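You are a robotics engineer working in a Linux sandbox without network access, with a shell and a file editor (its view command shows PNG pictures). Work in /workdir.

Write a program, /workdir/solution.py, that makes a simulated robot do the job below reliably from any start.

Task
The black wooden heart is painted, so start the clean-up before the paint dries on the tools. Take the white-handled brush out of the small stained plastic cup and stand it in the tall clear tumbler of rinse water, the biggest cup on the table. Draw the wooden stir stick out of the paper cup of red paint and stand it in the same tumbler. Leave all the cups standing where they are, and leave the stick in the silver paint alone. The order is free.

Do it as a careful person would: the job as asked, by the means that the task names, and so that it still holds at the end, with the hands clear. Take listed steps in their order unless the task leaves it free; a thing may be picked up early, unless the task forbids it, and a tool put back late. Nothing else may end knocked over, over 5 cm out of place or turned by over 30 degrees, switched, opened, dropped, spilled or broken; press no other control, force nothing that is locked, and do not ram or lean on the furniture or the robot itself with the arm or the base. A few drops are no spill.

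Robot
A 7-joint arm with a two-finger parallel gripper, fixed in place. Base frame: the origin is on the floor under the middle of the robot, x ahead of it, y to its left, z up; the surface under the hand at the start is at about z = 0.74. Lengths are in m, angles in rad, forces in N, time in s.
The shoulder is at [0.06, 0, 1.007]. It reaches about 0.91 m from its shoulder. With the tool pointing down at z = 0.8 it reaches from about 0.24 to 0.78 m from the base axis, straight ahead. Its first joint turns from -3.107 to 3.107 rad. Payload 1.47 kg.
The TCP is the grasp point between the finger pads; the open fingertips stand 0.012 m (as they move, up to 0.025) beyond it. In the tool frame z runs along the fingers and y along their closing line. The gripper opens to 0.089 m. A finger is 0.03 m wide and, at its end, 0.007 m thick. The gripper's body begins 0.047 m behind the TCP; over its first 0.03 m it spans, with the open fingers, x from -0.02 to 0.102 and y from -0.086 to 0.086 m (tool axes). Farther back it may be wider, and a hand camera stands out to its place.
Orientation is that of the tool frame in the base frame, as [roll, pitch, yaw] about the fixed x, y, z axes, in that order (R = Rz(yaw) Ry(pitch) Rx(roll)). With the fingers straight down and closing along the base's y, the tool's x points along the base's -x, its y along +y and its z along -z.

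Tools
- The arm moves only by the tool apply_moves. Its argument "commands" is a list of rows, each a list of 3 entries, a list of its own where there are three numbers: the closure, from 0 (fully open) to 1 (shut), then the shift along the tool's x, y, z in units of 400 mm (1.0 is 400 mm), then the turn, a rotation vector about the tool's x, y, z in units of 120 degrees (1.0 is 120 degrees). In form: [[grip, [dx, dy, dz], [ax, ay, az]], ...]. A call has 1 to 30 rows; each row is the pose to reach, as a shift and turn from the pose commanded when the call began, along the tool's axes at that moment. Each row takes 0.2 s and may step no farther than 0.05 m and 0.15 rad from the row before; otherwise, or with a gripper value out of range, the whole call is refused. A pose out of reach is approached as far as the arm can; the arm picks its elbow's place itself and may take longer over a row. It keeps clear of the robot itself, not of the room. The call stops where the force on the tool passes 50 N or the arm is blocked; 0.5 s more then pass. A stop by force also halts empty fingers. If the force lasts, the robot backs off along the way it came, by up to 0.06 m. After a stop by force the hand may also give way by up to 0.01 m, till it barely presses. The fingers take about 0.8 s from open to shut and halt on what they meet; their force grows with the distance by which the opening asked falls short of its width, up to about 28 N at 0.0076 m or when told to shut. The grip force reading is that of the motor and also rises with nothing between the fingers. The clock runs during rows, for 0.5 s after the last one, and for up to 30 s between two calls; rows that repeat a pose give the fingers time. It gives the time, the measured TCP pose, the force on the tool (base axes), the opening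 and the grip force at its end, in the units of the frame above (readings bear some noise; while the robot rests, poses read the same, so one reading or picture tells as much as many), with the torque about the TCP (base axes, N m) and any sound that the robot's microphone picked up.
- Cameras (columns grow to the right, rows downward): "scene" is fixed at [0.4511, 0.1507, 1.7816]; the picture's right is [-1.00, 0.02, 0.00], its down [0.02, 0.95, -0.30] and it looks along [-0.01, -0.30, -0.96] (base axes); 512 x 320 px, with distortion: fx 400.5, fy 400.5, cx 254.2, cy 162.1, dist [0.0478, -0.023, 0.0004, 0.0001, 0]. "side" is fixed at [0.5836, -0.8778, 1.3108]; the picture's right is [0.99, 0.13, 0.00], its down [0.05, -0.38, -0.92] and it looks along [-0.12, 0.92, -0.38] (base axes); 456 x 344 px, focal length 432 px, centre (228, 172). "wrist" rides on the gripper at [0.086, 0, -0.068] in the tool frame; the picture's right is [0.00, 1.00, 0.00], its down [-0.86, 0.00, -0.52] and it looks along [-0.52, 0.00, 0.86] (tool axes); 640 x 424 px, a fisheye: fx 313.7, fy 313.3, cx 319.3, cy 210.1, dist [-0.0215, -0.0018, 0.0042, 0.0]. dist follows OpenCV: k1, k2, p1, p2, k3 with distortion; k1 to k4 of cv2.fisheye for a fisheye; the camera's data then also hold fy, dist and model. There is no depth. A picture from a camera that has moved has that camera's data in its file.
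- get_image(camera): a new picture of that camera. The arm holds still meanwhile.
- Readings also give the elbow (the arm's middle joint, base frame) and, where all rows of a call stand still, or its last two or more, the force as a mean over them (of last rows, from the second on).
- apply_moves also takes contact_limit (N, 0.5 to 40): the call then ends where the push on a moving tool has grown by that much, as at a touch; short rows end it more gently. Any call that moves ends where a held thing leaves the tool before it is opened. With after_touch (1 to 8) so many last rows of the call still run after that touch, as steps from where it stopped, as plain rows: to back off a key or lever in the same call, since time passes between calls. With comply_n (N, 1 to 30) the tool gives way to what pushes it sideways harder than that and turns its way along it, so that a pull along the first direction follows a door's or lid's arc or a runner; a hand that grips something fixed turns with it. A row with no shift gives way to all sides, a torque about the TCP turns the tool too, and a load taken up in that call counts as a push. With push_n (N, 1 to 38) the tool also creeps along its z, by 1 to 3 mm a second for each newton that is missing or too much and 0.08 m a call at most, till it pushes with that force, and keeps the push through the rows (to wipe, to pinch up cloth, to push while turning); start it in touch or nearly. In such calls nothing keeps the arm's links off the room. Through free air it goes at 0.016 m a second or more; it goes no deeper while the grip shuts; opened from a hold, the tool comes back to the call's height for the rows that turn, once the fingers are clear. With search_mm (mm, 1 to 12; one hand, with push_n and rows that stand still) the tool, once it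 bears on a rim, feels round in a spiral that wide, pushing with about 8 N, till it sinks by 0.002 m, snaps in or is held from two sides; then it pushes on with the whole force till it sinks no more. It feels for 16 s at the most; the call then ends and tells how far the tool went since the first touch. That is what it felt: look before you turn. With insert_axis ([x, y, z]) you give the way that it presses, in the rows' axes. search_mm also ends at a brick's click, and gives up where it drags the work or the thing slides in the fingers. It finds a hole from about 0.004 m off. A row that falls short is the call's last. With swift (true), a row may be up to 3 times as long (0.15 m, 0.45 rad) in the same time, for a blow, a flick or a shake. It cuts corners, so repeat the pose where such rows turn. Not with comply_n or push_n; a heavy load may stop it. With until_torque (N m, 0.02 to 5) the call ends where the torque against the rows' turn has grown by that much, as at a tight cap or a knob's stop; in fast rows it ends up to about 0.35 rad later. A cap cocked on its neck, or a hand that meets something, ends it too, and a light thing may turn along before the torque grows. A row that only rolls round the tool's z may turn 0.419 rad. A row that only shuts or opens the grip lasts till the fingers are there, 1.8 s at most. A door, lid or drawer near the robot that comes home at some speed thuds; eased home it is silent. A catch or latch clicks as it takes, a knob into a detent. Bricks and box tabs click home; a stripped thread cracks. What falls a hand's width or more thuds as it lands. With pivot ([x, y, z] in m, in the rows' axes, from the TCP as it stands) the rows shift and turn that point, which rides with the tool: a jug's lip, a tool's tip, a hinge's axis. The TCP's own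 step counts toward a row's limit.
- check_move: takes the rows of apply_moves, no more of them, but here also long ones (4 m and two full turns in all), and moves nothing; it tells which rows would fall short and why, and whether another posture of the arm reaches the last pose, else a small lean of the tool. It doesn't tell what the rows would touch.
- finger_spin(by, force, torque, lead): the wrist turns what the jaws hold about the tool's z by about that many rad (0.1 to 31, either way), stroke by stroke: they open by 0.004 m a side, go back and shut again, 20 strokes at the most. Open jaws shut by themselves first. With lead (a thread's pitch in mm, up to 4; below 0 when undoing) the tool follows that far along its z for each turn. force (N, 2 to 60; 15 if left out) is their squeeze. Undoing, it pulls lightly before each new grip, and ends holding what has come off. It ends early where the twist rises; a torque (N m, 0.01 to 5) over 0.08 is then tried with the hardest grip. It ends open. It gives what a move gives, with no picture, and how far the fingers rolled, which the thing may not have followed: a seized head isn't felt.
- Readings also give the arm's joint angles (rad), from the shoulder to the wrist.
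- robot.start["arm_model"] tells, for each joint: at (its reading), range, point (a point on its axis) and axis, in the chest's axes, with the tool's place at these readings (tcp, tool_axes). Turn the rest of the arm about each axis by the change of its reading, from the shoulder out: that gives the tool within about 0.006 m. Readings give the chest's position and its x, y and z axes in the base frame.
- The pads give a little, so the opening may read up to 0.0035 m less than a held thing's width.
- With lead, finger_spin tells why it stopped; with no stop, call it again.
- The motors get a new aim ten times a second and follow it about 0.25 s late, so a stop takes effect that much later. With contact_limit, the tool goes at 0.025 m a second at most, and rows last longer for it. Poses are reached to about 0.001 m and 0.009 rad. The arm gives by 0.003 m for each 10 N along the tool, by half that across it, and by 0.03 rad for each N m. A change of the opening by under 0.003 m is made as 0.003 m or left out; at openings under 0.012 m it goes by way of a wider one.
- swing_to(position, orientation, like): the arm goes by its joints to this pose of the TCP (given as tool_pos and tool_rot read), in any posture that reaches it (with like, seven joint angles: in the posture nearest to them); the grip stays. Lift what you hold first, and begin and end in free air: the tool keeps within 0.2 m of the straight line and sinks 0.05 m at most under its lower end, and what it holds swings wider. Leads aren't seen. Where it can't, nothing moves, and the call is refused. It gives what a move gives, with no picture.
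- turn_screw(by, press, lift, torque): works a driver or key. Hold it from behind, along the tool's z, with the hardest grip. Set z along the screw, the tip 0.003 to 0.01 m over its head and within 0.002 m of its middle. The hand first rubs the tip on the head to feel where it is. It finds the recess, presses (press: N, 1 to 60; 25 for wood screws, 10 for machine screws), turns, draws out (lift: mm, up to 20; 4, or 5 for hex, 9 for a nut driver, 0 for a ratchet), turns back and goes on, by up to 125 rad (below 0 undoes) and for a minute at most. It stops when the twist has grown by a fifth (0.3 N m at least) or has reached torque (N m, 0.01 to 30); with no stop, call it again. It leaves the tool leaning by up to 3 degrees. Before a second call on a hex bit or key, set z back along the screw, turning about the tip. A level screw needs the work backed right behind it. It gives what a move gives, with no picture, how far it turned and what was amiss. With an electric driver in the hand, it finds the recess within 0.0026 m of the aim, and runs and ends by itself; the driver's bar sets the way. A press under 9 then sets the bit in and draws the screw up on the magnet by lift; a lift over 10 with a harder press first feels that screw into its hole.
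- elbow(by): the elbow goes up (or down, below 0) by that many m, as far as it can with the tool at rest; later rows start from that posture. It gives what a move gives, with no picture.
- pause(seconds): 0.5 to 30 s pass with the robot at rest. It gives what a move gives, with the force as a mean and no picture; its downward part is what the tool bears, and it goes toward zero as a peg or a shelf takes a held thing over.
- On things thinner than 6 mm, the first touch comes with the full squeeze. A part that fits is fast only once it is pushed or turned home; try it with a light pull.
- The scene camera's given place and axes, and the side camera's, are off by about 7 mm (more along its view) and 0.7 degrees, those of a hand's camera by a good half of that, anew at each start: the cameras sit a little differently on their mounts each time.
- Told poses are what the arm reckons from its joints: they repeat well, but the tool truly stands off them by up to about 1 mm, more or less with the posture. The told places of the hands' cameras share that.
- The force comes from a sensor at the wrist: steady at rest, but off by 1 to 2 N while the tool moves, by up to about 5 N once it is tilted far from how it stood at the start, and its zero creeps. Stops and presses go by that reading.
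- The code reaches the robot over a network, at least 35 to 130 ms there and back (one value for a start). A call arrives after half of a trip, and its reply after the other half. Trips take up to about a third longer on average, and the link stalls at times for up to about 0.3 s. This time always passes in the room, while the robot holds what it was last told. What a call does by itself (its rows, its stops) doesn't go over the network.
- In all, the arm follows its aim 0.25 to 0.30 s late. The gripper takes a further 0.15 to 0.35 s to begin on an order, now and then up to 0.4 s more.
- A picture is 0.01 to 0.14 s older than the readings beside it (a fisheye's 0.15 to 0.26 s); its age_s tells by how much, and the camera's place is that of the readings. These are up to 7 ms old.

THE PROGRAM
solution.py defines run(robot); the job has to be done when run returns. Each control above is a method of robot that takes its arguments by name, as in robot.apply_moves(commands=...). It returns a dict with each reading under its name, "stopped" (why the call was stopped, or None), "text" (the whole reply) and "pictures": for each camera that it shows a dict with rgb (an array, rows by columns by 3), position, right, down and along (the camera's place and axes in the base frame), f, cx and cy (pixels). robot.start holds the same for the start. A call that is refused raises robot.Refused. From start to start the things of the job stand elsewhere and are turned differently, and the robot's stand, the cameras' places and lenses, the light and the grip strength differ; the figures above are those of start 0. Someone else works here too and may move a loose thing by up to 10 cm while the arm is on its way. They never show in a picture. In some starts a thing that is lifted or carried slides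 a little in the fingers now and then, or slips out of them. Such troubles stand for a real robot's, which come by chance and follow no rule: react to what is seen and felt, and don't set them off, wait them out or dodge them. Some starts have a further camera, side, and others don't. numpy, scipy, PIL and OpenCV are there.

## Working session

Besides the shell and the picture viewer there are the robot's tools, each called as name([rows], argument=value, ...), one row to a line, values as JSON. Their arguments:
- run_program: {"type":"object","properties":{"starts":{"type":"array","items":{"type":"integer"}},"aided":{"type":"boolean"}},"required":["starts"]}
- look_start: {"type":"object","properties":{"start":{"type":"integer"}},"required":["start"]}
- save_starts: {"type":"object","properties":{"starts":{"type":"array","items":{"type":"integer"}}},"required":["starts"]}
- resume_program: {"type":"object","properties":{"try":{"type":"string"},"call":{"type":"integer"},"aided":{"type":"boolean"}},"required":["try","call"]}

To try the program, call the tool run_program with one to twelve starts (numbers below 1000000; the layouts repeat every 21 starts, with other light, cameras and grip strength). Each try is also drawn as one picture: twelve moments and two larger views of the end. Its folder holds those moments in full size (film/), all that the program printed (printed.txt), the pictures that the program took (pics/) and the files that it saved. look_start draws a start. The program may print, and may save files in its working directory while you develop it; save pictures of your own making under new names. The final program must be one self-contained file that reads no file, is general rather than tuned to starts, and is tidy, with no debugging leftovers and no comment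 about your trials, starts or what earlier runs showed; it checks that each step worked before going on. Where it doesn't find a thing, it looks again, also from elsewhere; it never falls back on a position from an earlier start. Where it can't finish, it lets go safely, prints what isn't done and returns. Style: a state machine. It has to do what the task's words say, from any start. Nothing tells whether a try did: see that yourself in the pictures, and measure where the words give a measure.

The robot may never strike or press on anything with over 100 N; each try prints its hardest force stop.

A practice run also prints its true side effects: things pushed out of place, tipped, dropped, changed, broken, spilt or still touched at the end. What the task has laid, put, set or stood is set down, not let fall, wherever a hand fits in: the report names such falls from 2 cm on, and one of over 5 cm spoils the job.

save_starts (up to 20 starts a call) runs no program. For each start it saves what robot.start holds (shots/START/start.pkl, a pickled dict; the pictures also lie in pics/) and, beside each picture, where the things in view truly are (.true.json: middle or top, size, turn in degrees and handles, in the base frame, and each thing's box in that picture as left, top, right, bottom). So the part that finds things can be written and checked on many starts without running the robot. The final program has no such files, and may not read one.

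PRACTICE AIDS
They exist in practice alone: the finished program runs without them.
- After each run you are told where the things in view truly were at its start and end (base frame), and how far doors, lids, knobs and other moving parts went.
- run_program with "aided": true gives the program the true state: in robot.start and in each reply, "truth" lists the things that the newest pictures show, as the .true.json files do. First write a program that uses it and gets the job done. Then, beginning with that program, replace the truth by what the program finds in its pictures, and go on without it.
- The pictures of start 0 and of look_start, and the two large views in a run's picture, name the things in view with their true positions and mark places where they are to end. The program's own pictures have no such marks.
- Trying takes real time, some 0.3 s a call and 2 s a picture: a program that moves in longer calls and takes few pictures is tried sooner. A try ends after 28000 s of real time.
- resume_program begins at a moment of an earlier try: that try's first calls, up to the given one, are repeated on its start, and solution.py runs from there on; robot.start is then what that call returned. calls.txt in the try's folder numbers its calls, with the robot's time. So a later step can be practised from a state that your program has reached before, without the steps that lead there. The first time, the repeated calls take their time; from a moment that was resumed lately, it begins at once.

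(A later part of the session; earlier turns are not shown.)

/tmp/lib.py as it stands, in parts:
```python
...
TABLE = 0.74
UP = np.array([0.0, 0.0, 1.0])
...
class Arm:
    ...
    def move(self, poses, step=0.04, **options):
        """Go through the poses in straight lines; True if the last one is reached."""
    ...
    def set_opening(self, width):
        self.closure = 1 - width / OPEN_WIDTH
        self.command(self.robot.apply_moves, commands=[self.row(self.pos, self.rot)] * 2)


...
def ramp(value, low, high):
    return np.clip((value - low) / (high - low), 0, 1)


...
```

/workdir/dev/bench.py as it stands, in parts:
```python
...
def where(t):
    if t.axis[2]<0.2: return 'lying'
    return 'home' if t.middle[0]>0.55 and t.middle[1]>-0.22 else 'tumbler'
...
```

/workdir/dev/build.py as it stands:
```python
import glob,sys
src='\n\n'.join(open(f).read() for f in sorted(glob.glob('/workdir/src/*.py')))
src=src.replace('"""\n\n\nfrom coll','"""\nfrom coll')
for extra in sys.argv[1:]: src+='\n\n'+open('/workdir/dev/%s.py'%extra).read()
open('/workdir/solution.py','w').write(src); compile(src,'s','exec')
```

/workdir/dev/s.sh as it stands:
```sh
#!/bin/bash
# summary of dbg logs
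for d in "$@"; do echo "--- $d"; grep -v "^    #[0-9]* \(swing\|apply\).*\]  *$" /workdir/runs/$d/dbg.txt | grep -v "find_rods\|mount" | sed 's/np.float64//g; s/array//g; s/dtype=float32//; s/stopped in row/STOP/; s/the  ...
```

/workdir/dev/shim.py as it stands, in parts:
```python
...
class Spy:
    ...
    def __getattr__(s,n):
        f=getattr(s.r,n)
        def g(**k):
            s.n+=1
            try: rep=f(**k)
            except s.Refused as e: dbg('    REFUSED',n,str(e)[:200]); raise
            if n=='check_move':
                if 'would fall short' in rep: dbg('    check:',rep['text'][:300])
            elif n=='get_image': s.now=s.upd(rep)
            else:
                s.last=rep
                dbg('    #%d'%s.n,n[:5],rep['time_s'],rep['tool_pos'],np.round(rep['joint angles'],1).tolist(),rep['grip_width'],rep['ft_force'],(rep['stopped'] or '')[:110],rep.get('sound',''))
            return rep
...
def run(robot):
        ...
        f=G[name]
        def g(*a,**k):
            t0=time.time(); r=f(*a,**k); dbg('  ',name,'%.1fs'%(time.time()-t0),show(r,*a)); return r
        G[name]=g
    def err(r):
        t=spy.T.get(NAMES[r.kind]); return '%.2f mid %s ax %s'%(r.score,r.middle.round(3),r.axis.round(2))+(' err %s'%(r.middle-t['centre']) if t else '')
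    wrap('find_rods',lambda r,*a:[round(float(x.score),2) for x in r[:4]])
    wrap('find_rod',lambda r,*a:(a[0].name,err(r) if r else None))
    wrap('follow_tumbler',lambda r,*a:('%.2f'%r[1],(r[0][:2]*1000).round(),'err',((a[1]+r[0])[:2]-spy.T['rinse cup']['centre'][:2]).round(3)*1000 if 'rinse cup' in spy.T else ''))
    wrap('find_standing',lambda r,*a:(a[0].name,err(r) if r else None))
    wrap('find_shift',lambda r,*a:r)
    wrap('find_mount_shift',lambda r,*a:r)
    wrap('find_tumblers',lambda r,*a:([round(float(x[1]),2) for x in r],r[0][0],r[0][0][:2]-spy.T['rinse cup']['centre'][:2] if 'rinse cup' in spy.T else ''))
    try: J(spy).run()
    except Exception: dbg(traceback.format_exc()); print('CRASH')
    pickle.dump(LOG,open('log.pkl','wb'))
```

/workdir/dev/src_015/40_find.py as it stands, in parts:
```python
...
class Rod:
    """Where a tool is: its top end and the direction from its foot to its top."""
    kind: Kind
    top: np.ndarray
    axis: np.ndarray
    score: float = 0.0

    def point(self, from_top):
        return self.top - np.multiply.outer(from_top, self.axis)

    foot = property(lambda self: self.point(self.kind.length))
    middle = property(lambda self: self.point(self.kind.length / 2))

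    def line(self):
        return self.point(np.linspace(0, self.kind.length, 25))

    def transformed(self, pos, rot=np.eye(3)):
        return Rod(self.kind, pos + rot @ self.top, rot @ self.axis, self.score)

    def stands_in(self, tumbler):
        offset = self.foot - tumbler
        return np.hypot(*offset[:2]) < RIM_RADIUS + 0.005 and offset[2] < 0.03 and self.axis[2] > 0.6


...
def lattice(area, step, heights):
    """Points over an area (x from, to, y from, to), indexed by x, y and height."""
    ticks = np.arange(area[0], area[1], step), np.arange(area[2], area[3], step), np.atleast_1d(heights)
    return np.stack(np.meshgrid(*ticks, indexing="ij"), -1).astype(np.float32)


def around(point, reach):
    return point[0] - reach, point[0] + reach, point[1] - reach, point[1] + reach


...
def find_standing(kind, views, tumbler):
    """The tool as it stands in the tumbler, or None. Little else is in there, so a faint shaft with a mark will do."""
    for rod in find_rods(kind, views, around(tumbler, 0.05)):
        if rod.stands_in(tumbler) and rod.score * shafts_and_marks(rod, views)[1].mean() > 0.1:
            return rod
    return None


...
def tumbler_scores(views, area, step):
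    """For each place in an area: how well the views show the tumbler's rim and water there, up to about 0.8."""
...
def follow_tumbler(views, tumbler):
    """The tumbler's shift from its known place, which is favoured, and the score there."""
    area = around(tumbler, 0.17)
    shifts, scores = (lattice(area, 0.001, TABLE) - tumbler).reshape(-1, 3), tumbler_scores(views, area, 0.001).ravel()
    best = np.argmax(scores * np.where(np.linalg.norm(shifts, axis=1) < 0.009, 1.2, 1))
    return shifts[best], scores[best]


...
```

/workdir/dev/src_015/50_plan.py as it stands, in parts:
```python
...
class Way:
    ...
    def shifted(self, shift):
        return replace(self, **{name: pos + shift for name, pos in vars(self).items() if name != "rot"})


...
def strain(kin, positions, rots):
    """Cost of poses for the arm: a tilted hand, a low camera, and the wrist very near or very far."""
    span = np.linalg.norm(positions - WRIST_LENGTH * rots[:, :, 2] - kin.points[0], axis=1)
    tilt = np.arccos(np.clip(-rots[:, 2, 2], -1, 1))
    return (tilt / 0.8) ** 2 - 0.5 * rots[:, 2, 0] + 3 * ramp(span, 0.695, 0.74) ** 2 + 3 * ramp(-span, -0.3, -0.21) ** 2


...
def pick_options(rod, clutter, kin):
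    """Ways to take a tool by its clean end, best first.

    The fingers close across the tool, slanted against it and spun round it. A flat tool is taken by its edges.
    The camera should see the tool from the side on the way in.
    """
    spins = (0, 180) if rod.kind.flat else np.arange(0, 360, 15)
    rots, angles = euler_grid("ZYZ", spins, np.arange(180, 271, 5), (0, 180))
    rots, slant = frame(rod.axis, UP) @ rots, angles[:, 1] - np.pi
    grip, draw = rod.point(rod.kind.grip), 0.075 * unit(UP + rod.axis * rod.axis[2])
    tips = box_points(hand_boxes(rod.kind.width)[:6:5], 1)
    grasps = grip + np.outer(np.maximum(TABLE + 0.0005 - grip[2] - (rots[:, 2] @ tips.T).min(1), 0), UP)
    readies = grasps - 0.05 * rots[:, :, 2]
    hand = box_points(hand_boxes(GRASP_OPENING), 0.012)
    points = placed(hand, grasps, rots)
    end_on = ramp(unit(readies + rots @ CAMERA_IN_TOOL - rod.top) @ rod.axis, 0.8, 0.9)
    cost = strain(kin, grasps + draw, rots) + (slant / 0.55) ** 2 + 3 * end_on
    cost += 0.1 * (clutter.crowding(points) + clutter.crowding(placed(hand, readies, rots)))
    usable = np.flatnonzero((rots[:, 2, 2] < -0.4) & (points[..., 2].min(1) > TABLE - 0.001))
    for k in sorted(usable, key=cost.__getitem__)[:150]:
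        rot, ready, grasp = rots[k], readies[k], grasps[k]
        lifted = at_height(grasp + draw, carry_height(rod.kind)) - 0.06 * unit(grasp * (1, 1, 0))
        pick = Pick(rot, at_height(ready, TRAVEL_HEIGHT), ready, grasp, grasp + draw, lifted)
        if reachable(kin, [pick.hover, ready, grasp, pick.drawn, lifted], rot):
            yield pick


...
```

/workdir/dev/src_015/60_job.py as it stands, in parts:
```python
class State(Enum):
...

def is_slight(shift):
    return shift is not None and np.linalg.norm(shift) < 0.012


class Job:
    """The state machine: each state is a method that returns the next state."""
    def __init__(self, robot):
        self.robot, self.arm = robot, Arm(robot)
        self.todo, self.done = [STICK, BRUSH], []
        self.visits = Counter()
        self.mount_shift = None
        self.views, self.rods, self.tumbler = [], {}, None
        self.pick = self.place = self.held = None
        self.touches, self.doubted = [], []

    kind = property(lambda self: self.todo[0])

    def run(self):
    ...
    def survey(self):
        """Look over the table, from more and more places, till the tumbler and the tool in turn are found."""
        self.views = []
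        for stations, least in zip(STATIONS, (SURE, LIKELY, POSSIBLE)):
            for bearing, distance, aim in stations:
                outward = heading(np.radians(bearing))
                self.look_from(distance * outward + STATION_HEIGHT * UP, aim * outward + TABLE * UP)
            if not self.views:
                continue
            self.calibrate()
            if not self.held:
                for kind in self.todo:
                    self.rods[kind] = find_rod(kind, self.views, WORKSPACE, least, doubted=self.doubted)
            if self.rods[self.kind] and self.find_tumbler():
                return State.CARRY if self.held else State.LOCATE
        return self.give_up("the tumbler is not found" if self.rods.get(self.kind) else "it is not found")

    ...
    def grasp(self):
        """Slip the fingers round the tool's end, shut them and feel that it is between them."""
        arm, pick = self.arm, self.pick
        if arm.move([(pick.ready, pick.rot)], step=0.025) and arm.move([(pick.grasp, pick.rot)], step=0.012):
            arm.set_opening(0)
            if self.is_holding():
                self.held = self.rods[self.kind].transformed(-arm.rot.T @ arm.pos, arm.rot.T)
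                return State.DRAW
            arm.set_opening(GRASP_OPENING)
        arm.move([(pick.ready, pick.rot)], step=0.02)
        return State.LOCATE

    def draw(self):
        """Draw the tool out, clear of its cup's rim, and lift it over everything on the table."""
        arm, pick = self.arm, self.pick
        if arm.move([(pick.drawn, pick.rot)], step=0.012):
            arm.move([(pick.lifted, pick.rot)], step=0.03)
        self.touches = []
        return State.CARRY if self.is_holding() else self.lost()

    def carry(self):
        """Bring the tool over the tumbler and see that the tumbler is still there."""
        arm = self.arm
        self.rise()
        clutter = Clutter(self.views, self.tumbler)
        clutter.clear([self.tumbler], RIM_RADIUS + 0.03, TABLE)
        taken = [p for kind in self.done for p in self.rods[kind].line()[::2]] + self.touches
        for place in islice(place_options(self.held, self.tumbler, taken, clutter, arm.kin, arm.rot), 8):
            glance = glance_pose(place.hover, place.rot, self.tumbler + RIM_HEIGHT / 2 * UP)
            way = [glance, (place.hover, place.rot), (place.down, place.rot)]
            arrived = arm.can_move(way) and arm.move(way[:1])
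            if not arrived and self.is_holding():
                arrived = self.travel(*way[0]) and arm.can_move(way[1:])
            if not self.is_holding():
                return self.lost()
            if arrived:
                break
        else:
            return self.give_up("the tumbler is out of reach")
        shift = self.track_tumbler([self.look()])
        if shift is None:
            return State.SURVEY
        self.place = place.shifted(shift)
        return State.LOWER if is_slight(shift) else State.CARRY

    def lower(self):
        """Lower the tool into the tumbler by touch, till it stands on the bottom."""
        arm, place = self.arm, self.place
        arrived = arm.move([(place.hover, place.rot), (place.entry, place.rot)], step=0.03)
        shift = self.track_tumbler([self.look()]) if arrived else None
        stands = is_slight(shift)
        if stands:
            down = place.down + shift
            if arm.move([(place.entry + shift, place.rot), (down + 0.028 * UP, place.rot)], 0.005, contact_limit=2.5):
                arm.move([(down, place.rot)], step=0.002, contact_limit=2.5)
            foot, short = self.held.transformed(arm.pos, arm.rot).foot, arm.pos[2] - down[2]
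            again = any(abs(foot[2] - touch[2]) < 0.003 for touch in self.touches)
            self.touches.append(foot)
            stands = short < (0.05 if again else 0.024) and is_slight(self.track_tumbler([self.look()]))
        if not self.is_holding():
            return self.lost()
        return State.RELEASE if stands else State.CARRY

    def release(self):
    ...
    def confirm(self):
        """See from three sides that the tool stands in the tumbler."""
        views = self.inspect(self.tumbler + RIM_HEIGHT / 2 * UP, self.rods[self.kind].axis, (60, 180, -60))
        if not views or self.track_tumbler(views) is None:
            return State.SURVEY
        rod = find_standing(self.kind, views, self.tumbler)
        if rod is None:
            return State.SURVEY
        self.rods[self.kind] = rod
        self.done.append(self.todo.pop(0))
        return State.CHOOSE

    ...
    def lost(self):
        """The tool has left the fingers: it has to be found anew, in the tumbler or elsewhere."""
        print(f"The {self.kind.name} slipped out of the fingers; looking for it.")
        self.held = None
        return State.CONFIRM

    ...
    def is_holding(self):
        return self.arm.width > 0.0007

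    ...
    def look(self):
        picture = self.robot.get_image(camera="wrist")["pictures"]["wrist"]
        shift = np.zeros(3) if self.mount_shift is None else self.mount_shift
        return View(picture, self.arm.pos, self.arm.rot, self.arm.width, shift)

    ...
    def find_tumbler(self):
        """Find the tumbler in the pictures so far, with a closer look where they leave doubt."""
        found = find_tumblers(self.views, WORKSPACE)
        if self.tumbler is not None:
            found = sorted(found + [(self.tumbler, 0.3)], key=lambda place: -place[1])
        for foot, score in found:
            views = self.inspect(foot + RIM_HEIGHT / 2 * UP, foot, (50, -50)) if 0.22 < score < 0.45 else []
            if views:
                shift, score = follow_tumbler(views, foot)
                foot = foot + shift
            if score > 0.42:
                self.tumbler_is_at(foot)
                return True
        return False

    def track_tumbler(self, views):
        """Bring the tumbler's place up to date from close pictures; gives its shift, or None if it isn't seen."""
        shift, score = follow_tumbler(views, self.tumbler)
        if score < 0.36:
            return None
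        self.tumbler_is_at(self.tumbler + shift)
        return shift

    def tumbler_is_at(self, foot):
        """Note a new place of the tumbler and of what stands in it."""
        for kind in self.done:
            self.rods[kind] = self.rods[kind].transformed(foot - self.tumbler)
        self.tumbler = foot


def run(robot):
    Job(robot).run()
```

View /workdir/v/a.png

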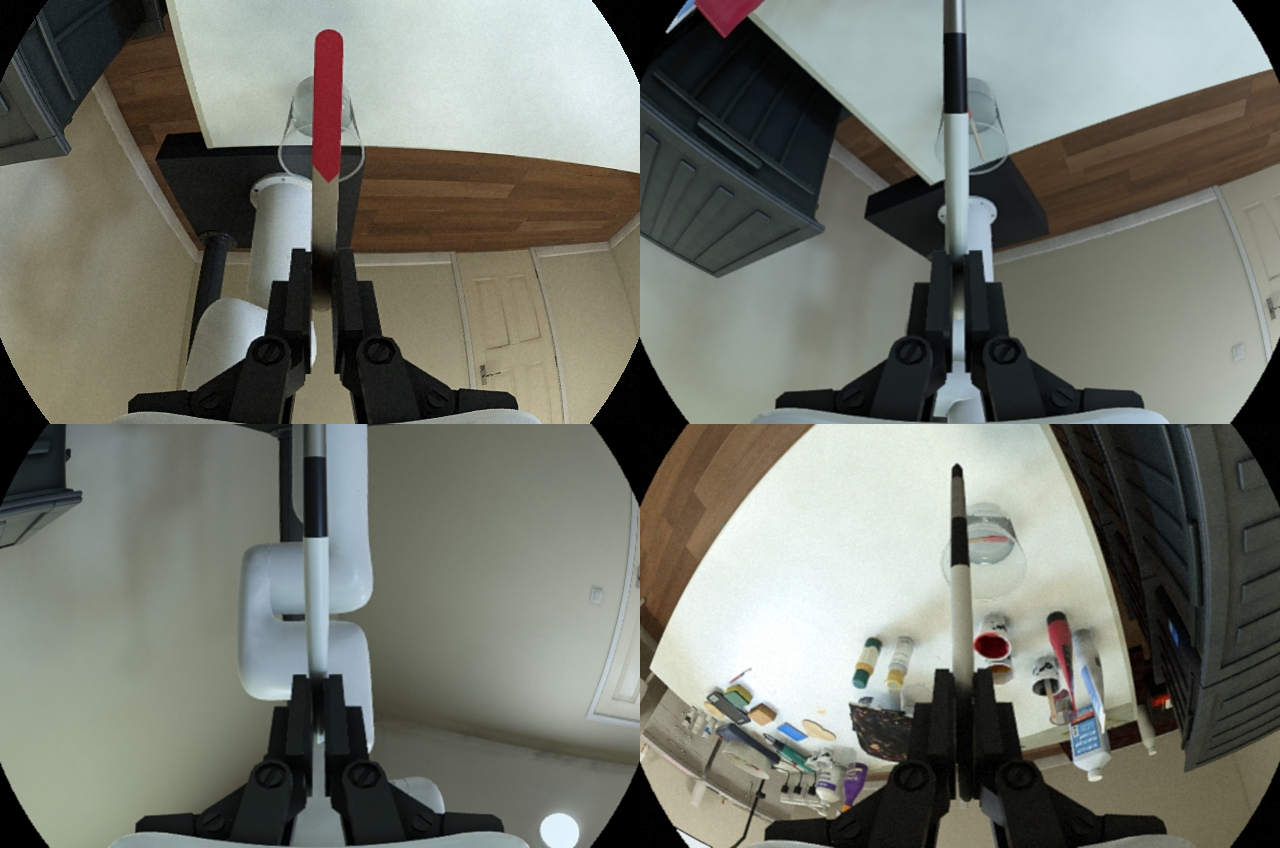

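```bash
cd /workdir
cat > dev/ed.py <<'E'
def sub(f,a,b):
    f='/workdir/src/'+f
    s=open(f).read(); assert s.count(a)==1,(f,a,s.count(a)); open(f,'w').write(s.replace(a,b))
E
cd dev; python3 - <<'E'
from ed import sub
f='60_job.py'
sub(f,'''def is_slight(shift):
    return shift is not None and np.linalg.norm(shift) < 0.012


''','')
sub(f,'''        self.touches, self.doubted = [], []
''','''        self.touches, self.doubted = [], []
        self.resurveyed = False
''')
sub(f,'''            if self.rods[self.kind] and self.find_tumbler():
''','''            if self.rods[self.kind] and self.find_tumbler():
                self.resurveyed = True
''')
sub(f,'''            arm.set_opening(0)
            if self.is_holding():''','''            if self.rods[self.kind].lies:
                arm.move([(pick.grasp - 0.01 * UP, pick.rot)], step=0.001, contact_limit=2.5)
            arm.set_opening(0)
            if self.is_holding():''')
sub(f,'''        self.touches = []
        return''','''        self.touches, self.resurveyed = [], False
        return''')
sub(f,'''        shift = self.track_tumbler([self.look()])
        if shift is None:
            return State.SURVEY
        self.place = place.shifted(shift)
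        return State.LOWER if is_slight(shift) else State.CARRY
''','''        self.place = place
        return State.LOWER if self.tumbler_is_there() else State.SURVEY
''')
sub(f,'''        arm, place = self.arm, self.place
        arrived = arm.move([(place.hover, place.rot), (place.entry, place.rot)], step=0.03)
        shift = self.track_tumbler([self.look()]) if arrived else None
        stands = is_slight(shift)
        if stands:
            down = place.down + shift
            if arm.move([(place.entry + shift, place.rot), (down + 0.028 * UP, place.rot)], 0.005, contact_limit=2.5):
                arm.move([(down, place.rot)], step=0.002, contact_limit=2.5)
            foot, short = self.held.transformed(arm.pos, arm.rot).foot, arm.pos[2] - down[2]
            again = any(abs(foot[2] - touch[2]) < 0.003 for touch in self.touches)
            self.touches.append(foot)
            stands = short < (0.05 if again else 0.024) and is_slight(self.track_tumbler([self.look()]))
        if not self.is_holding():
            return self.lost()
        return State.RELEASE if stands else State.CARRY
''','''        arm, rot = self.arm, self.place.rot
        if not arm.move([(self.place.hover, rot), (self.place.entry, rot)], step=0.03):
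            return State.CARRY if self.is_holding() else self.lost()
        if not self.tumbler_is_there():
            return State.SURVEY
        entry, down = self.place.entry, self.place.down
        if arm.move([(entry, rot), (down + 0.028 * UP, rot)], step=0.005, contact_limit=2.5):
            arm.move([(down, rot)], step=0.002, contact_limit=2.5)
        if not self.is_holding():
            return self.lost()
        foot, short = self.held.transformed(arm.pos, arm.rot).foot, arm.pos[2] - down[2]
        again = any(abs(foot[2] - touch[2]) < 0.003 for touch in self.touches)
        self.touches.append(foot)
        if short > (0.05 if again else 0.024):
            return State.CARRY
        return State.RELEASE if self.tumbler_is_there() else State.SURVEY
''')
sub(f,'''        if not views or self.track_tumbler(views) is None:
            return State.SURVEY
        rod = find_standing(self.kind, views, self.tumbler)
''','''        seen = views and self.accept_tumbler(*follow_tumbler(views, self.tumbler))
        rod = find_standing(self.kind, views, self.tumbler) if seen else None
''')
s=open('/workdir/src/'+f).read()
a=s.index('            if views:\n                shift, score = follow_tumbler'); b=s.index('def run(robot)')
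s=s[:a]+'''            if views:
                foot, score = follow_tumbler(views, foot)
            if self.accept_tumbler(foot, score):
                return True
        return False

    def tumbler_is_there(self):
        """Check the tumbler's place in one picture; once it has been surveyed anew, a hidden tumbler passes too."""
        foot, score = follow_tumbler([self.look()], self.tumbler)
        shift = foot - self.tumbler
        if np.linalg.norm(shift) < 0.012 and self.accept_tumbler(foot, score, least=0.3):
            self.place = self.place.shifted(shift)
            return True
        return self.resurveyed and score < 0.52

    def accept_tumbler(self, foot, score, least=0.42):
        """Note a place of the tumbler, and of what stands in it, if its score suffices."""
        if score < least:
            return False
        for kind in self.done:
            self.rods[kind] = self.rods[kind].transformed(foot - self.tumbler)
        self.tumbler = foot
        return True


'''+s[b:]
open('/workdir/src/'+f,'w').write(s)

f='40_find.py'
sub(f,'''    """The tumbler's shift from its known place, which is favoured, and the score there."""
    area = around(tumbler, 0.17)
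    shifts, scores = (lattice(area, 0.001, TABLE) - tumbler).reshape(-1, 3), tumbler_scores(views, area, 0.001).ravel()
    best = np.argmax(scores * np.where(np.linalg.norm(shifts, axis=1) < 0.009, 1.2, 1))
    return shifts[best], scores[best]
''','''    """The best place of the tumbler's foot near its known one, which is favoured, and the score there."""
    area = around(tumbler, 0.17)
    places, scores = lattice(area, 0.001, TABLE).reshape(-1, 3), tumbler_scores(views, area, 0.001).ravel()
    favoured = scores * np.where(np.linalg.norm(places - tumbler, axis=1) < 0.009, 1.3, 1)
    best = favoured.argmax()
    return places[best].astype(float), scores[best]
''')
sub(f,'''    middle = property(lambda self: self.point(self.kind.length / 2))
''','''    middle = property(lambda self: self.point(self.kind.length / 2))
    lies = property(lambda self: self.top[2] < TABLE + 0.015)
''')
f='50_plan.py'
sub(f,'''    The fingers close across the tool, slanted against it and spun round it. A flat tool is taken by its edges.
    The camera should see the tool from the side on the way in.
''','''    The fingers close across the tool, slanted against it and spun round it. A flat tool is taken by its edges,
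    with level fingertips if it lies on the table. The camera should see the tool from the side on the way in, and
    not come to hang beside it.
''')
sub(f,'''TABLE + 0.0005 - grip[2]''','''TABLE + 0.003 - grip[2]''')
sub(f,'''    cost = strain(kin, grasps + draw, rots) + (slant / 0.55) ** 2 + 3 * end_on
''','''    camera_low = ramp(-rots[:, :, 0] @ rod.axis, 0.6, 0.9)
    cost = strain(kin, grasps + draw, rots) + (slant / 0.55) ** 2 + 3 * end_on + 2 * camera_low
''')
sub(f,'''    usable = np.flatnonzero((rots[:, 2, 2] < -0.4) & (points[..., 2].min(1) > TABLE - 0.001))
''','''    steep = -rots[:, 2, 2] > (0.995 if rod.kind.flat and rod.lies else 0.4)
    usable = np.flatnonzero(steep & (points[..., 2].min(1) > TABLE))
''')
E
python3 - <<'E'
s=open('/workdir/dev/shim.py').read()
s=s.replace("""(r[0][:2]*1000).round(),'err',((a[1]+r[0])[:2]-""","""((r[0]-a[1])[:2]*1000).round(),'err',(r[0][:2]-""")
s=s.replace("""        def g(**k):
            s.n+=1""","""        def g(**k):
            s.n+=1""")
open('/workdir/dev/shim.py','w').write(s)
E
cd /workdir; sed -n '/def pick_options/,/^def wall_gap/p' src/50_plan.py
```

```text
def pick_options(rod, clutter, kin):
    """Ways to take a tool by its clean end, best first.

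    The fingers close across the tool, slanted against it and spun round it. A flat tool is taken by its edges,
    with level fingertips if it lies on the table. The camera should see the tool from the side on the way in, and
    not come to hang beside it.
    """
    spins = (0, 180) if rod.kind.flat else np.arange(0, 360, 15)
    rots, angles = euler_grid("ZYZ", spins, np.arange(180, 271, 5), (0, 180))
    rots, slant = frame(rod.axis, UP) @ rots, angles[:, 1] - np.pi
    grip, draw = rod.point(rod.kind.grip), 0.075 * unit(UP + rod.axis * rod.axis[2])
    tips = box_points(hand_boxes(rod.kind.width)[:6:5], 1)
    grasps = grip + np.outer(np.maximum(TABLE + 0.003 - grip[2] - (rots[:, 2] @ tips.T).min(1), 0), UP)
    readies = grasps - 0.05 * rots[:, :, 2]
    hand = box_points(hand_boxes(GRASP_OPENING), 0.012)
    points = placed(hand, grasps, rots)
    end_on = ramp(unit(readies + rots @ CAMERA_IN_TOOL - rod.top) @ rod.axis, 0.8, 0.9)
    camera_low = ramp(-rots[:, :, 0] @ rod.axis, 0.6, 0.9)
    cost = strain(kin, grasps + draw, rots) + (slant / 0.55) ** 2 + 3 * end_on + 2 * camera_low
    cost += 0.1 * (clutter.crowding(points) + clutter.crowding(placed(hand, readies, rots)))
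    steep = -rots[:, 2, 2] > (0.995 if rod.kind.flat and rod.lies else 0.4)
    usable = np.flatnonzero(steep & (points[..., 2].min(1) > TABLE))
    for k in sorted(usable, key=cost.__getitem__)[:150]:
        rot, ready, grasp = rots[k], readies[k], grasps[k]
        lifted = at_height(grasp + draw, carry_height(rod.kind)) - 0.06 * unit(grasp * (1, 1, 0))
        pick = Pick(rot, at_height(ready, TRAVEL_HEIGHT), ready, grasp, grasp + draw, lifted)
        if reachable(kin, [pick.hover, ready, grasp, pick.drawn, lifted], rot):
            yield pick


def wall_gap(points, tumbler):
```

```bash
cd /workdir; sed -i 's/self.top\[2\] < TABLE + 0.015/self.top[2] < TABLE + 0.025/' src/40_find.py; python3 dev/build.py shim slip; echo ok
```

```text
ok
```

run_program(starts=[72,76,78,79], aided=true)

```text
start 72: the program ran to its end; ended at 233 s after 154 calls; force stops 0; side effects: none; picture: runs/016_start72/film.png
truly, at the start (base frame, m): art brush middle [0.822, -0.017, 0.814], turned 179.0 degrees; rinse cup middle [0.266, -0.061, 0.795], turned 17.0 degrees; red stir stick middle [0.577, -0.104, 0.791], turned -20.0 degrees; tote lid middle [0.525, 0.495, 0.886], turned -90.0 degrees; storage tote middle [0.525, 0.495, 0.737], turned -90.0 degrees
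truly, at the end (base frame, m): art brush middle [0.261, -0.05, 0.813], turned 24.0 degrees; rinse cup middle [0.266, -0.061, 0.795], turned 17.0 degrees; red stir stick middle [0.261, -0.063, 0.79], turned -22.0 degrees; pearl paint flip lid middle [0.557, -0.248, 0.836], turned to -0.0 degrees (shut 0.0, open 150.0); pearl paint cap middle [0.557, -0.248, 0.824], turned -5.0 degrees; gold paint flip lid middle [0.532, -0.304, 0.836], turned to -0.0 degrees (shut 0.0, open 150.0); gold paint cap middle [0.532, -0.304, 0.824], turned -1.0 degrees; red paint cup middle [0.589, -0.089, 0.768], turned -11.0 degrees; red paint tube middle [0.623, 0.01, 0.83], turned 173.0 degrees
truly, parts that move: pearl paint flip lid turns from 0 (shut) to 150 (open) degrees: -0 at the start, -0 to -0 on the way, -0 at the end; gold paint flip lid turns from 0 (shut) to 150 (open) degrees: -0 at the start, -0 to -0 on the way, -0 at the end
The brush slipped out of the fingers; looking for it.
The stir stick stands in the tumbler.
The brush stands in the tumbler.

start 76: the program ran to its end; ended at 141 s after 92 calls; force stops 0; side effects: none; picture: runs/016_start76/film.png
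truly, at the start (base frame, m): art brush middle [0.822, -0.017, 0.814], turned 179.0 degrees; rinse cup middle [0.287, -0.147, 0.795], turned -66.0 degrees; red stir stick middle [0.577, -0.104, 0.791], turned -20.0 degrees; red paint tube middle [0.623, 0.01, 0.83], turned 173.0 degrees; texture paste tube middle [0.68, 0.039, 0.837], turned 169.0 degrees; red paint cup middle [0.585, -0.089, 0.768], turned -6.0 degrees; tube cap middle [0.623, 0.01, 0.751], turned 173.0 degrees; pearl paint flip lid middle [0.557, -0.248, 0.836], turned to -0.0 degrees (shut 0.0, open 150.0); tube cap middle [0.68, 0.039, 0.754], turned 169.0 degrees; pearl paint cap middle [0.557, -0.248, 0.824], turned -5.0 degrees; gold paint cup middle [0.647, -0.108, 0.768], turned -10.0 degrees
truly, at the end (base frame, m): art brush middle [0.718, -0.159, 0.744], turned -164.0 degrees; rinse cup middle [0.287, -0.147, 0.795], turned -66.0 degrees; red stir stick middle [0.286, -0.155, 0.791], turned 174.0 degrees; alcohol bottle cap middle [0.913, -0.01, 0.902], turned -77.0 degrees; silver stir stick middle [0.732, -0.046, 0.791], turned 87.0 degrees; texture paste tube middle [0.68, 0.039, 0.837], turned 169.0 degrees; red paint tube middle [0.623, 0.01, 0.83], turned 173.0 degrees; silver paint cup middle [0.714, -0.045, 0.768], turned -14.0 degrees; gold paint cup middle [0.647, -0.108, 0.768], turned -10.0 degrees; stained cup middle [0.821, -0.042, 0.771], turned -21.0 degrees; pearl paint flip lid middle [0.557, -0.248, 0.836], turned to -0.0 degrees (shut 0.0, open 150.0); pearl paint cap middle [0.557, -0.248, 0.824], turned -5.0 degrees; red paint cup middle [0.585, -0.088, 0.768], turned -5.0 degrees; alcohol bottle middle [0.913, -0.01, 0.823], turned -77.0 degrees; tube cap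 middle [0.68, 0.039, 0.754], turned 169.0 degrees; tube cap middle [0.623, 0.01, 0.751], turned 173.0 degrees
truly, parts that move: pearl paint flip lid turns from 0 (shut) to 150 (open) degrees: -0 at the start, -0 to -0 on the way, -0 at the end; gold paint flip lid turns from 0 (shut) to 150 (open) degrees: -0 at the start, -0 to -0 on the way, -0 at the end
The brush slipped out of the fingers; looking for it.
Leaving the brush: it is out of reach.
The stir stick stands in the tumbler.
NOT DONE: the brush is not seen standing in the tumbler.

start 78: the program ran to its end; ended at 271 s after 172 calls; force stops 0; side effects: red stick was dropped, not set down; picture: runs/016_start78/film.png
truly, at the start (base frame, m): art brush middle [0.872, -0.067, 0.814], turned 179.0 degrees; rinse cup middle [0.424, -0.132, 0.795], turned 4.0 degrees; red stir stick middle [0.627, -0.154, 0.791], turned -20.0 degrees; gold paint flip lid middle [0.582, -0.354, 0.836], turned to -0.0 degrees (shut 0.0, open 150.0); gold paint cap middle [0.582, -0.354, 0.824], turned -1.0 degrees; pearl paint flip lid middle [0.607, -0.298, 0.836], turned to -0.0 degrees (shut 0.0, open 150.0); pearl paint cap middle [0.607, -0.298, 0.824], turned -5.0 degrees; gold paint bottle middle [0.582, -0.354, 0.784], turned -1.0 degrees
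truly, at the end (base frame, m): art brush middle [0.428, -0.105, 0.819], turned -145.0 degrees; rinse cup middle [0.421, -0.128, 0.795], turned 9.0 degrees; red stir stick middle [0.505, -0.135, 0.741], turned 2.0 degrees; pearl paint flip lid middle [0.607, -0.298, 0.836], turned to 0.0 degrees (shut 0.0, open 150.0); pearl paint cap middle [0.607, -0.298, 0.824], turned -5.0 degrees; gold paint flip lid middle [0.582, -0.354, 0.836], turned to -0.0 degrees (shut 0.0, open 150.0); gold paint cap middle [0.582, -0.354, 0.824], turned -1.0 degrees; red paint cup middle [0.635, -0.139, 0.768], turned -6.0 degrees; pearl paint bottle middle [0.607, -0.298, 0.784], turned -5.0 degrees; red paint tube middle [0.673, -0.04, 0.83], turned 173.0 degrees; gold paint bottle middle [0.582, -0.354, 0.784], turned -1.0 degrees; gold paint cup middle [0.697, -0.158, 0.768], turned -10.0 degrees; tube cap middle [0.673, -0.04, 0.751], turned 173.0 degrees
truly, parts that move: gold paint flip lid turns from 0 (shut) to 150 (open) degrees: -0 at the start, -0 to -0 on the way, -0 at the end; pearl paint flip lid turns from 0 (shut) to 150 (open) degrees: -0 at the start, -0 to -0 on the way, 0 at the end
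The stir stick slipped out of the fingers; looking for it.
The stir stick slipped out of the fingers; looking for it.
Leaving the stir stick: too many attempts.
NOT DONE: the stir stick is not seen standing in the tumbler.
The brush stands in the tumbler.

start 79: the program ran to its end; ended at 385 s after 200 calls; force stops 0; side effects: white brush on the floor; picture: runs/016_start79/film.png
truly, at the start (base frame, m): art brush middle [0.822, -0.117, 0.814], turned 179.0 degrees; rinse cup middle [0.321, -0.151, 0.795], turned -2.0 degrees; red stir stick middle [0.577, -0.204, 0.791], turned -20.0 degrees; gold paint flip lid middle [0.532, -0.404, 0.836], turned to -0.0 degrees (shut 0.0, open 150.0); gold paint cap middle [0.532, -0.404, 0.824], turned -1.0 degrees; pearl paint flip lid middle [0.557, -0.348, 0.836], turned to -0.0 degrees (shut 0.0, open 150.0); pearl paint cap middle [0.557, -0.348, 0.824], turned -5.0 degrees; gold paint bottle middle [0.532, -0.404, 0.784], turned -1.0 degrees; pearl paint bottle middle [0.557, -0.348, 0.784], turned -5.0 degrees; red paint cup middle [0.585, -0.189, 0.768], turned -6.0 degrees
truly, at the end (base frame, m): art brush middle [0.917, -0.069, 0.004], turned 133.0 degrees; rinse cup middle [0.321, -0.151, 0.795], turned -2.0 degrees; red stir stick middle [0.318, -0.153, 0.79], turned -97.0 degrees; pearl paint flip lid middle [0.557, -0.348, 0.836], turned to -0.0 degrees (shut 0.0, open 150.0); pearl paint cap middle [0.557, -0.348, 0.824], turned -5.0 degrees; gold paint flip lid middle [0.532, -0.404, 0.836], turned to -0.0 degrees (shut 0.0, open 150.0); red paint tube middle [0.623, -0.09, 0.83], turned 173.0 degrees; gold paint cap middle [0.532, -0.404, 0.824], turned -1.0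 degrees; red paint cup middle [0.585, -0.189, 0.768], turned -6.0 degrees; gold paint cup middle [0.647, -0.208, 0.768], turned -10.0 degrees; pearl paint bottle middle [0.557, -0.348, 0.784], turned -5.0 degrees; texture paste tube middle [0.68, -0.061, 0.837], turned 169.0 degrees; silver stir stick middle [0.732, -0.146, 0.791], turned 87.0 degrees; gold paint bottle middle [0.532, -0.404, 0.784], turned -1.0 degrees; silver paint cup middle [0.714, -0.145, 0.768], turned -14.0 degrees; tube cap middle [0.623, -0.09, 0.751], turned 173.0 degrees
truly, parts that move: gold paint flip lid turns from 0 (shut) to 150 (open) degrees: -0 at the start, -0 to -0 on the way, -0 at the end; pearl paint flip lid turns from 0 (shut) to 150 (open) degrees: -0 at the start, -0 to -0 on the way, -0 at the end
The brush slipped out of the fingers; looking for it.
Leaving the brush: too many attempts.
The stir stick stands in the tumbler.
NOT DONE: the brush is not seen standing in the tumbler.
```

```bash
cd /workdir; W=190 dev/s.sh 016_start78 | grep -v "REFUSED" | sed -n '/HOOK/,/choose brush/p'; W=190 dev/s.sh 016_start76 | grep -v "REFUSED" | sed -n '/HOOK/,$p' | head -30;  W=190 dev/s.sh 016_start72 | grep -v "REFUSED" | sed -n '/HOOK/,$p' | head -50
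```

```text
HOOK slip stir stick 0.7 False
{'name': 'red stir stick', 'centre': [0.499, -0.174, 0.741], 'size': [0.01, 0.002, 0.114], 'yaw': -147.0, 'tilt': 90, 'foot_top_z': [0.74, 0.742]}
== confirm stir stick 46.6
 follow_tumbler 0.3s ('0.72', ([-1., 1.]), 'err', ([-1., 1.]))
 find_standing 0.7s ('stir stick', None)
== survey stir stick 54.7
 find_rod 4.1s ('stir stick', '0.61 mid [ 0.498 -0.173 0.739] ax [ 0.54 -0.84 -0.01] err [-0.001 0.0013 -0.0016]')
 find_rod 4.2s ('brush', '0.76 mid [ 0.872 -0.07 0.811] ax [-0.01 0.49 0.87] err [ 0.0004 -0.003 -0.0026]')
 find_tumblers 1.3s ([0.57, 0.24, 0.23], ([ 0.424, -0.132, 0.74 ]), ([-0., 0.]))
== locate stir stick 65.2
 find_rod 1.1s ('stir stick', '0.59 mid [ 0.5 -0.175 0.74 ] ax [ 0.54 -0.84 -0.08] err [ 0.0006 -0.0006 -0.0013]')
== approach stir stick 78.7
 find_shift 0.0s (([-0.002, 0.002, 0. ], ), (0.6596360603968301))
 pick z [-0.0444 0.0698 -0.9966] x [ 0.5351 -0.8408 -0.0827] slant 90.0
== grasp stir stick 84.9
 #55 apply 89.3 [0.5231, -0.213, 0.7655] [-0.4, 0.5, -0.0, 2.0, 0.1, 0.7, 0.5] 0.0356 [0.0, -0.1, 0.5] STOP 6: touch
== locate stir stick 94.0
 find_rod 1.0s ('stir stick', '0.59 mid [ 0.485 -0.179 0.738] ax [ 0.32 -0.95 0.01] err [-0.0008 0.0022 -0.0027]')
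== locate stir stick 101.7
 find_rod 1.1s ('stir stick', '0.64 mid [ 0.484 -0.179 0.742] ax [ 0.31 -0.95 -0.01] err [-0.002 0.0022 0.0012]')
== approach stir stick 105.4
 find_shift 0.0s (([ 0.001, -0.003, 0. ], ), (0.6768699636061986))
 pick z [-0.0311 0.0941 -0.9951] x [ 0.3123 -0.9448 -0.0991] slant 85.0
== grasp stir stick 113.0
 #76 apply 117.6 [0.498, -0.2216, 0.7659] [-0.5, 0.4, -0.0, 2.1, 0.1, 0.7, 0.7] 0.0356 [-0.1, -0.1, 0.8] STOP 8: touch
== draw stir stick 120.3
 #79 apply 123.5 [0.4758, -0.2114, 0.9283] [-0.5, 0.1, -0.0, 2.0, 0.1, 1.1, 0.7] 0.0 [-0.4, -0.3, 0.9] STOP 4: the held thing left the tool; the commanded pose is now the measured one 
== confirm stir stick 123.5
 follow_tumbler 0.3s ('0.70', ([-4., 2.]), 'err', ([-1., -1.]))
 find_standing 1.4s ('stir stick', None)
== survey stir stick 132.6
 find_rod 4.4s ('stir stick', '0.54 mid [ 0.473 -0.137 0.738] ax [ 0.05 -1. -0.01] err [ 0.0004 0.0021 -0.0028]')
 find_rod 6.6s ('brush', '0.77 mid [ 0.871 -0.069 0.814] ax [-0. 0.49 0.87] err [-0.0006 -0.0017 0.0003]')
 find_tumblers 1.6s ([0.56, 0.23, 0.23], ([ 0.422, -0.13 , 0.74 ]), ([ 0.001, -0.001]))
== locate stir stick 142.4
 find_rod 1.4s ('stir stick', '0.61 mid [ 0.472 -0.136 0.74 ] ax [ 0.06 -1. 0. ] err [-0.0007 0.0027 -0.0009]')
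== approach stir stick 158.3
 find_shift 0.0s (([ 0. , -0.002, 0. ], ), (0.6765422821044922))
 pick z [-0.0047 0.0837 -0.9965] x [ 0.056 -0.9949 -0.0838] slant 85.0
== grasp stir stick 165.7
 #107 apply 170.2 [0.4755, -0.181, 0.7658] [-0.4, 0.3, 0.0, 2.3, 0.1, 0.6, 1.0] 0.0356 [0.0, -0.3, 0.7] STOP 7: touch
== locate stir stick 175.2
 find_rod 1.6s ('stir stick', '0.62 mid [ 0.482 -0.137 0.738] ax [ 0.08 -1. -0.02] err [-0.0001 0.0015 -0.0026]')
== approach stir stick 183.5
 find_shift 0.0s (([0., 0., 0.], ), (0.6699158400297164))
 pick z [-0.0018 0.021 -0.9998] x [ 0.0845 -0.9962 -0.0211] slant 90.0
== grasp stir stick 192.0
 #124 apply 196.4 [0.4862, -0.1813, 0.7648] [-0.4, 0.3, 0.0, 2.3, 0.0, 0.5, 1.1] 0.0364 [0.0, -0.3, 0.4] STOP 6: touch
== locate stir stick 200.9
 find_rod 1.4s ('stir stick', '0.65 mid [ 0.504 -0.133 0.739] ax [ 0.03 -1. 0.01] err [-0.0007 0.0023 -0.0017]')
== approach stir stick 209.0
 find_shift 0.0s (([0., 0., 0.], ), (0.6743806848923364))
 pick z [-0.0023 0.0753 -0.9972] x [ 0.0302 -0.9967 -0.0753] slant 85.0
== choose brush 217.5
HOOK slip brush 0.3 True
{'name': 'art brush', 'centre': [0.718, -0.159, 0.744], 'size': [0.008, 0.008, 0.16], 'yaw': -164.0, 'tilt': 90, 'foot_top_z': [0.738, 0.75]}
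== confirm brush 106.3
 follow_tumbler 0.3s ('0.75', ([-1., 1.]), 'err', ([-1., -0.]))
 find_standing 2.0s ('brush', None)
== survey brush 119.9
 find_rod 5.8s ('brush', '0.48 mid [ 0.715 -0.161 0.74 ] ax [ 0.28 -0.96 0.05] err [-0.0027 -0.0017 -0.0038]')
 find_tumblers 1.4s ([0.53, 0.27, 0.22], ([ 0.288, -0.146, 0.74 ]), ([0.001, 0.001]))
== locate brush 130.0
 find_rod 1.8s ('brush', '0.55 mid [ 0.716 -0.159 0.746] ax [ 0.28 -0.96 0.02] err [-0.002 -0.0004 0.0016]')
== approach brush 140.8
 pick z [ 0.3618 -0.2451 -0.8994] x [-0.795 -0.5849 -0.1605] slant 
== choose 140.8
HOOK slip brush 0.85 True
{'name': 'art brush', 'centre': [0.406, -0.181, 0.744], 'size': [0.008, 0.008, 0.16], 'yaw': -152.0, 'tilt': 90, 'foot_top_z': [0.738, 0.75]}
== confirm brush 100.5
 follow_tumbler 0.3s ('0.71', ([-1., 0.]), 'err', ([0., 1.]))
 find_standing 1.9s ('brush', None)
== survey brush 108.4
 find_rod 4.4s ('brush', None)
 find_rod 7.4s ('brush', '0.44 mid [ 0.41 -0.179 0.74 ] ax [ 0.48 -0.88 -0.03] err [ 0.0041 0.0023 -0.0039]')
 find_tumblers 2.4s ([0.56, 0.23, 0.19], ([ 0.268, -0.062, 0.74 ]), ([ 0.002, -0.001]))
== locate brush 130.1
 find_rod 2.0s ('brush', '0.60 mid [ 0.41 -0.182 0.738] ax [ 0.47 -0.88 -0.07] err [ 0.0035 -0.0009 -0.0057]')
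== approach brush 143.1
 find_shift 0.0s (([-0.008, 0.008, 0. ], ), (0.5591656210811337))
 pick z [ 0.3673 -0.2456 -0.8971] x [-0.7818 -0.6041 -0.1547] slant 117.0
== locate brush 152.0
 find_rod 2.0s ('brush', '0.61 mid [ 0.407 -0.182 0.745] ax [ 0.45 -0.89 0.02] err [ 0.0008 -0.0011 0.0015]')
== approach brush 159.9
 find_shift 0.0s (([0. , 0.001, 0. ], ), (0.6478568548336624))
 pick z [-0.2147 0.4281 -0.8779] x [ 0.3936 -0.7847 -0.4789] slant 60.0
== grasp brush 168.3
 #112 apply 172.4 [0.4327, -0.2338, 0.7689] [-0.7, 0.5, 0.0, 1.9, 0.2, 1.2, 0.3] 0.0365 [0.3, 0.2, 0.6] STOP 5: touch
== draw brush 174.0
== carry brush 178.4
 inhand middle true [-0.0407 0.0006 0.0507] est [-0.0395 -0.0003 0.0484]
 follow_tumbler 0.1s ('0.74', ([-3., -1.]), 'err', ([-1., -2.]))
 place z [-0.7497 -0.3793 -0.5423] x [-0.4335 -0.3376 0.8355] axis [-0. -0.1045 0.9945] foot [ 0.016 0.0047 -0.004 ]
== lower brush 183.1
 inhand middle true [-0.0406 0.0005 0.0507] est [-0.0395 -0.0003 0.0484]
 follow_tumbler 0.1s ('0.25', ([-142., 44.]), 'err', ([-143., 42.]))
== survey brush 185.2
 inhand middle true [-0.0405 0.0006 0.0506] est [-0.0395 -0.0003 0.0484]
 inhand middle true [-0.0404 0.0006 0.05 ] est [-0.0395 -0.0003 0.0484]
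 inhand middle true [-0.0403 0. 0.0501] est [-0.0395 -0.0003 0.0484]
 inhand middle true [-0.0401 -0. 0.0511] est [-0.0395 -0.0003 0.0484]
 find_tumblers 1.6s ([0.23, 0.23, 0.23], ([ 0.268, -0.06 , 0.74 ]), ([0.002, 0.001]))
 inhand middle true [-0.0404 0.0006 0.0507] est [-0.0395 -0.0003 0.0484]
 inhand middle true [-0.0401 0. 0.0508] est [-0.0395 -0.0003 0.0484]
 follow_tumbler 0.3s ('0.68', ([1., 4.]), 'err', ([0., 2.]))
== carry brush 202.7
 inhand middle true [-0.0404 -0.0001 0.0507] est [-0.0395 -0.0003 0.0484]
 follow_tumbler 0.1s ('0.71', ([-3., -1.]), 'err', ([-3., 1.]))
 place z [-0.4339 0.6934 -0.5753] x [-0.2484 0.5217 0.8161] axis [0. 0.1045 0.9945] foot [ 0.016 -0.0047 -0.004 ]
== lower brush 208.4
 inhand middle true [-0.0403 0.0004 0.0504] est [-0.0395 -0.0003 0.0484]
 follow_tumbler 0.1s ('0.33', ([-8., 75.]), 'err', ([-11., 76.]))
 #140 apply 218.4 [0.2904, -0.0689, 0.8856] [1.1, -1.3, -1.6, 2.3, -0.4, 1.7, -1.8] 0.0055 [0.3, 0.3, 0.8] STOP 11: touch
 inhand middle true [-0.04 -0.0006 0.0504] est [-0.0395 -0.0003 0.0484]
 follow_tumbler 0.1s ('0.57', ([3., 1.]), 'err', ([0., 2.]))
== release brush 218.4
== confirm brush 221.6
```

```bash
cd /workdir; sed -n 45,62p runs/016_start78/calls.txt | cut -c1-150; sed -n '/== grasp stir stick 84.9/,/== locate/p;/== grasp stir stick 113/,/== confirm/p;/== grasp stir stick 165/,/== locate/p;/== grasp stir stick 192/,/== locate/p' runs/016_start78/dbg.txt | cut -c1-170
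```

```text
45 77.2 s get_image
46 78.7 s swing_to
47 78.7 s get_image
48 81.5 s swing_to
49 81.6 s check_move
50 83.2 s apply_moves
51 84.9 s apply_moves
52 85.0 s get_image
53 85.8 s apply_moves
54 87.5 s apply_moves
55 89.3 s apply_moves
56 91.1 s apply_moves
57 92.7 s apply_moves
58 94.0 s apply_moves
59 96.0 s apply_moves
60 97.8 s apply_moves
61 99.9 s swing_to
62 100.2 s get_image
== grasp stir stick 84.9
    #53 apply 85.8 [0.5252, -0.2161, 0.8187] [-0.4, 0.4, -0.0, 2.0, 0.1, 0.8, 0.5] 0.0356 [0.0, -0.1, 0.0]  
    #54 apply 87.5 [0.5232, -0.2131, 0.7689] [-0.4, 0.5, -0.0, 2.0, 0.1, 0.7, 0.5] 0.0356 [0.2, -0.3, 0.4]  
    #55 apply 89.3 [0.5231, -0.213, 0.7655] [-0.4, 0.5, -0.0, 2.0, 0.1, 0.7, 0.5] 0.0356 [0.0, -0.1, 0.5] stopped in row 6: the force on the tool changed by as much as wa
    #56 apply 91.1 [0.523, -0.213, 0.7654] [-0.4, 0.5, -0.0, 2.0, 0.1, 0.7, 0.5] 0.0 [-0.1, -0.3, 0.2]  
    #57 apply 92.7 [0.5238, -0.213, 0.7666] [-0.4, 0.5, -0.0, 2.0, 0.1, 0.7, 0.5] 0.036 [0.6, -0.2, 2.6]  
    #58 apply 94.0 [0.525, -0.2164, 0.8173] [-0.4, 0.4, -0.0, 2.0, 0.1, 0.9, 0.5] 0.036 [0.3, -0.4, 0.1]  
== locate stir stick 94.0
== grasp stir stick 113.0
    #74 apply 113.9 [0.5002, -0.2262, 0.819] [-0.4, 0.3, -0.1, 2.1, 0.1, 0.8, 0.7] 0.0356 [0.0, -0.2, 0.0]  
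    #75 apply 115.6 [0.4979, -0.2214, 0.7698] [-0.5, 0.4, -0.0, 2.1, 0.1, 0.7, 0.7] 0.0356 [0.5, -0.5, 0.3]  
    #76 apply 117.6 [0.498, -0.2216, 0.7659] [-0.5, 0.4, -0.0, 2.1, 0.1, 0.7, 0.7] 0.0356 [-0.1, -0.1, 0.8] stopped in row 8: the force on the tool changed by as much as 
    #77 apply 120.3 [0.498, -0.2216, 0.7664] [-0.5, 0.4, -0.0, 2.1, 0.1, 0.7, 0.7] 0.0094 [-0.3, -0.1, 2.8]  
== draw stir stick 120.3
    #78 apply 122.3 [0.4979, -0.2211, 0.8426] [-0.5, 0.3, -0.0, 2.1, 0.1, 0.9, 0.7] 0.0094 [0.1, -0.2, 0.3]  
    #79 apply 123.5 [0.4758, -0.2114, 0.9283] [-0.5, 0.1, -0.0, 2.0, 0.1, 1.1, 0.7] 0.0 [-0.4, -0.3, 0.9] stopped in row 4: the held thing left the tool; the commanded po
== confirm stir stick 123.5
== grasp stir stick 165.7
    #105 apply 166.6 [0.4741, -0.1854, 0.8186] [-0.4, 0.2, -0.0, 2.2, 0.1, 0.7, 1.0] 0.0356 [0.0, -0.3, 0.3]  
    #106 apply 168.2 [0.4754, -0.1808, 0.7688] [-0.4, 0.3, 0.0, 2.3, 0.1, 0.6, 1.0] 0.0356 [0.3, -0.5, 0.2]  
    #107 apply 170.2 [0.4755, -0.181, 0.7658] [-0.4, 0.3, 0.0, 2.3, 0.1, 0.6, 1.0] 0.0356 [0.0, -0.3, 0.7] stopped in row 7: the force on the tool changed by as much as w
    #108 apply 171.8 [0.4751, -0.182, 0.767] [-0.4, 0.3, 0.0, 2.3, 0.1, 0.6, 1.0] 0.0 [-0.4, -0.7, 4.1]  
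    #109 apply 173.9 [0.4751, -0.1819, 0.7672] [-0.4, 0.3, 0.0, 2.3, 0.1, 0.6, 1.0] 0.036 [-0.1, -0.2, 0.3]  
    #110 apply 175.2 [0.4751, -0.1852, 0.8175] [-0.4, 0.2, -0.0, 2.2, 0.1, 0.7, 1.0] 0.036 [0.1, -0.1, -0.1]  
== locate stir stick 175.2
== grasp stir stick 192.0
    #122 apply 192.9 [0.4854, -0.1829, 0.8176] [-0.4, 0.2, 0.0, 2.2, 0.0, 0.7, 1.1] 0.0364 [-0.1, -0.4, 0.0]  
    #123 apply 194.6 [0.486, -0.1813, 0.7688] [-0.4, 0.3, 0.0, 2.3, 0.0, 0.6, 1.1] 0.0364 [-0.1, -0.1, 0.2]  
    #124 apply 196.4 [0.4862, -0.1813, 0.7648] [-0.4, 0.3, 0.0, 2.3, 0.0, 0.5, 1.1] 0.0364 [0.0, -0.3, 0.4] stopped in row 6: the force on the tool changed by as much as 
    #125 apply 198.0 [0.4866, -0.1813, 0.7661] [-0.4, 0.3, 0.0, 2.3, 0.0, 0.5, 1.1] 0.0 [-0.8, -0.1, 3.5]  
    #126 apply 199.7 [0.4858, -0.1814, 0.7656] [-0.4, 0.3, 0.0, 2.3, 0.0, 0.6, 1.1] 0.036 [-0.7, -0.2, 3.1]  
    #127 apply 200.9 [0.4858, -0.1824, 0.8175] [-0.4, 0.2, -0.0, 2.2, 0.0, 0.7, 1.1] 0.036 [0.1, -0.2, -0.3]  
== locate stir stick 200.9
```

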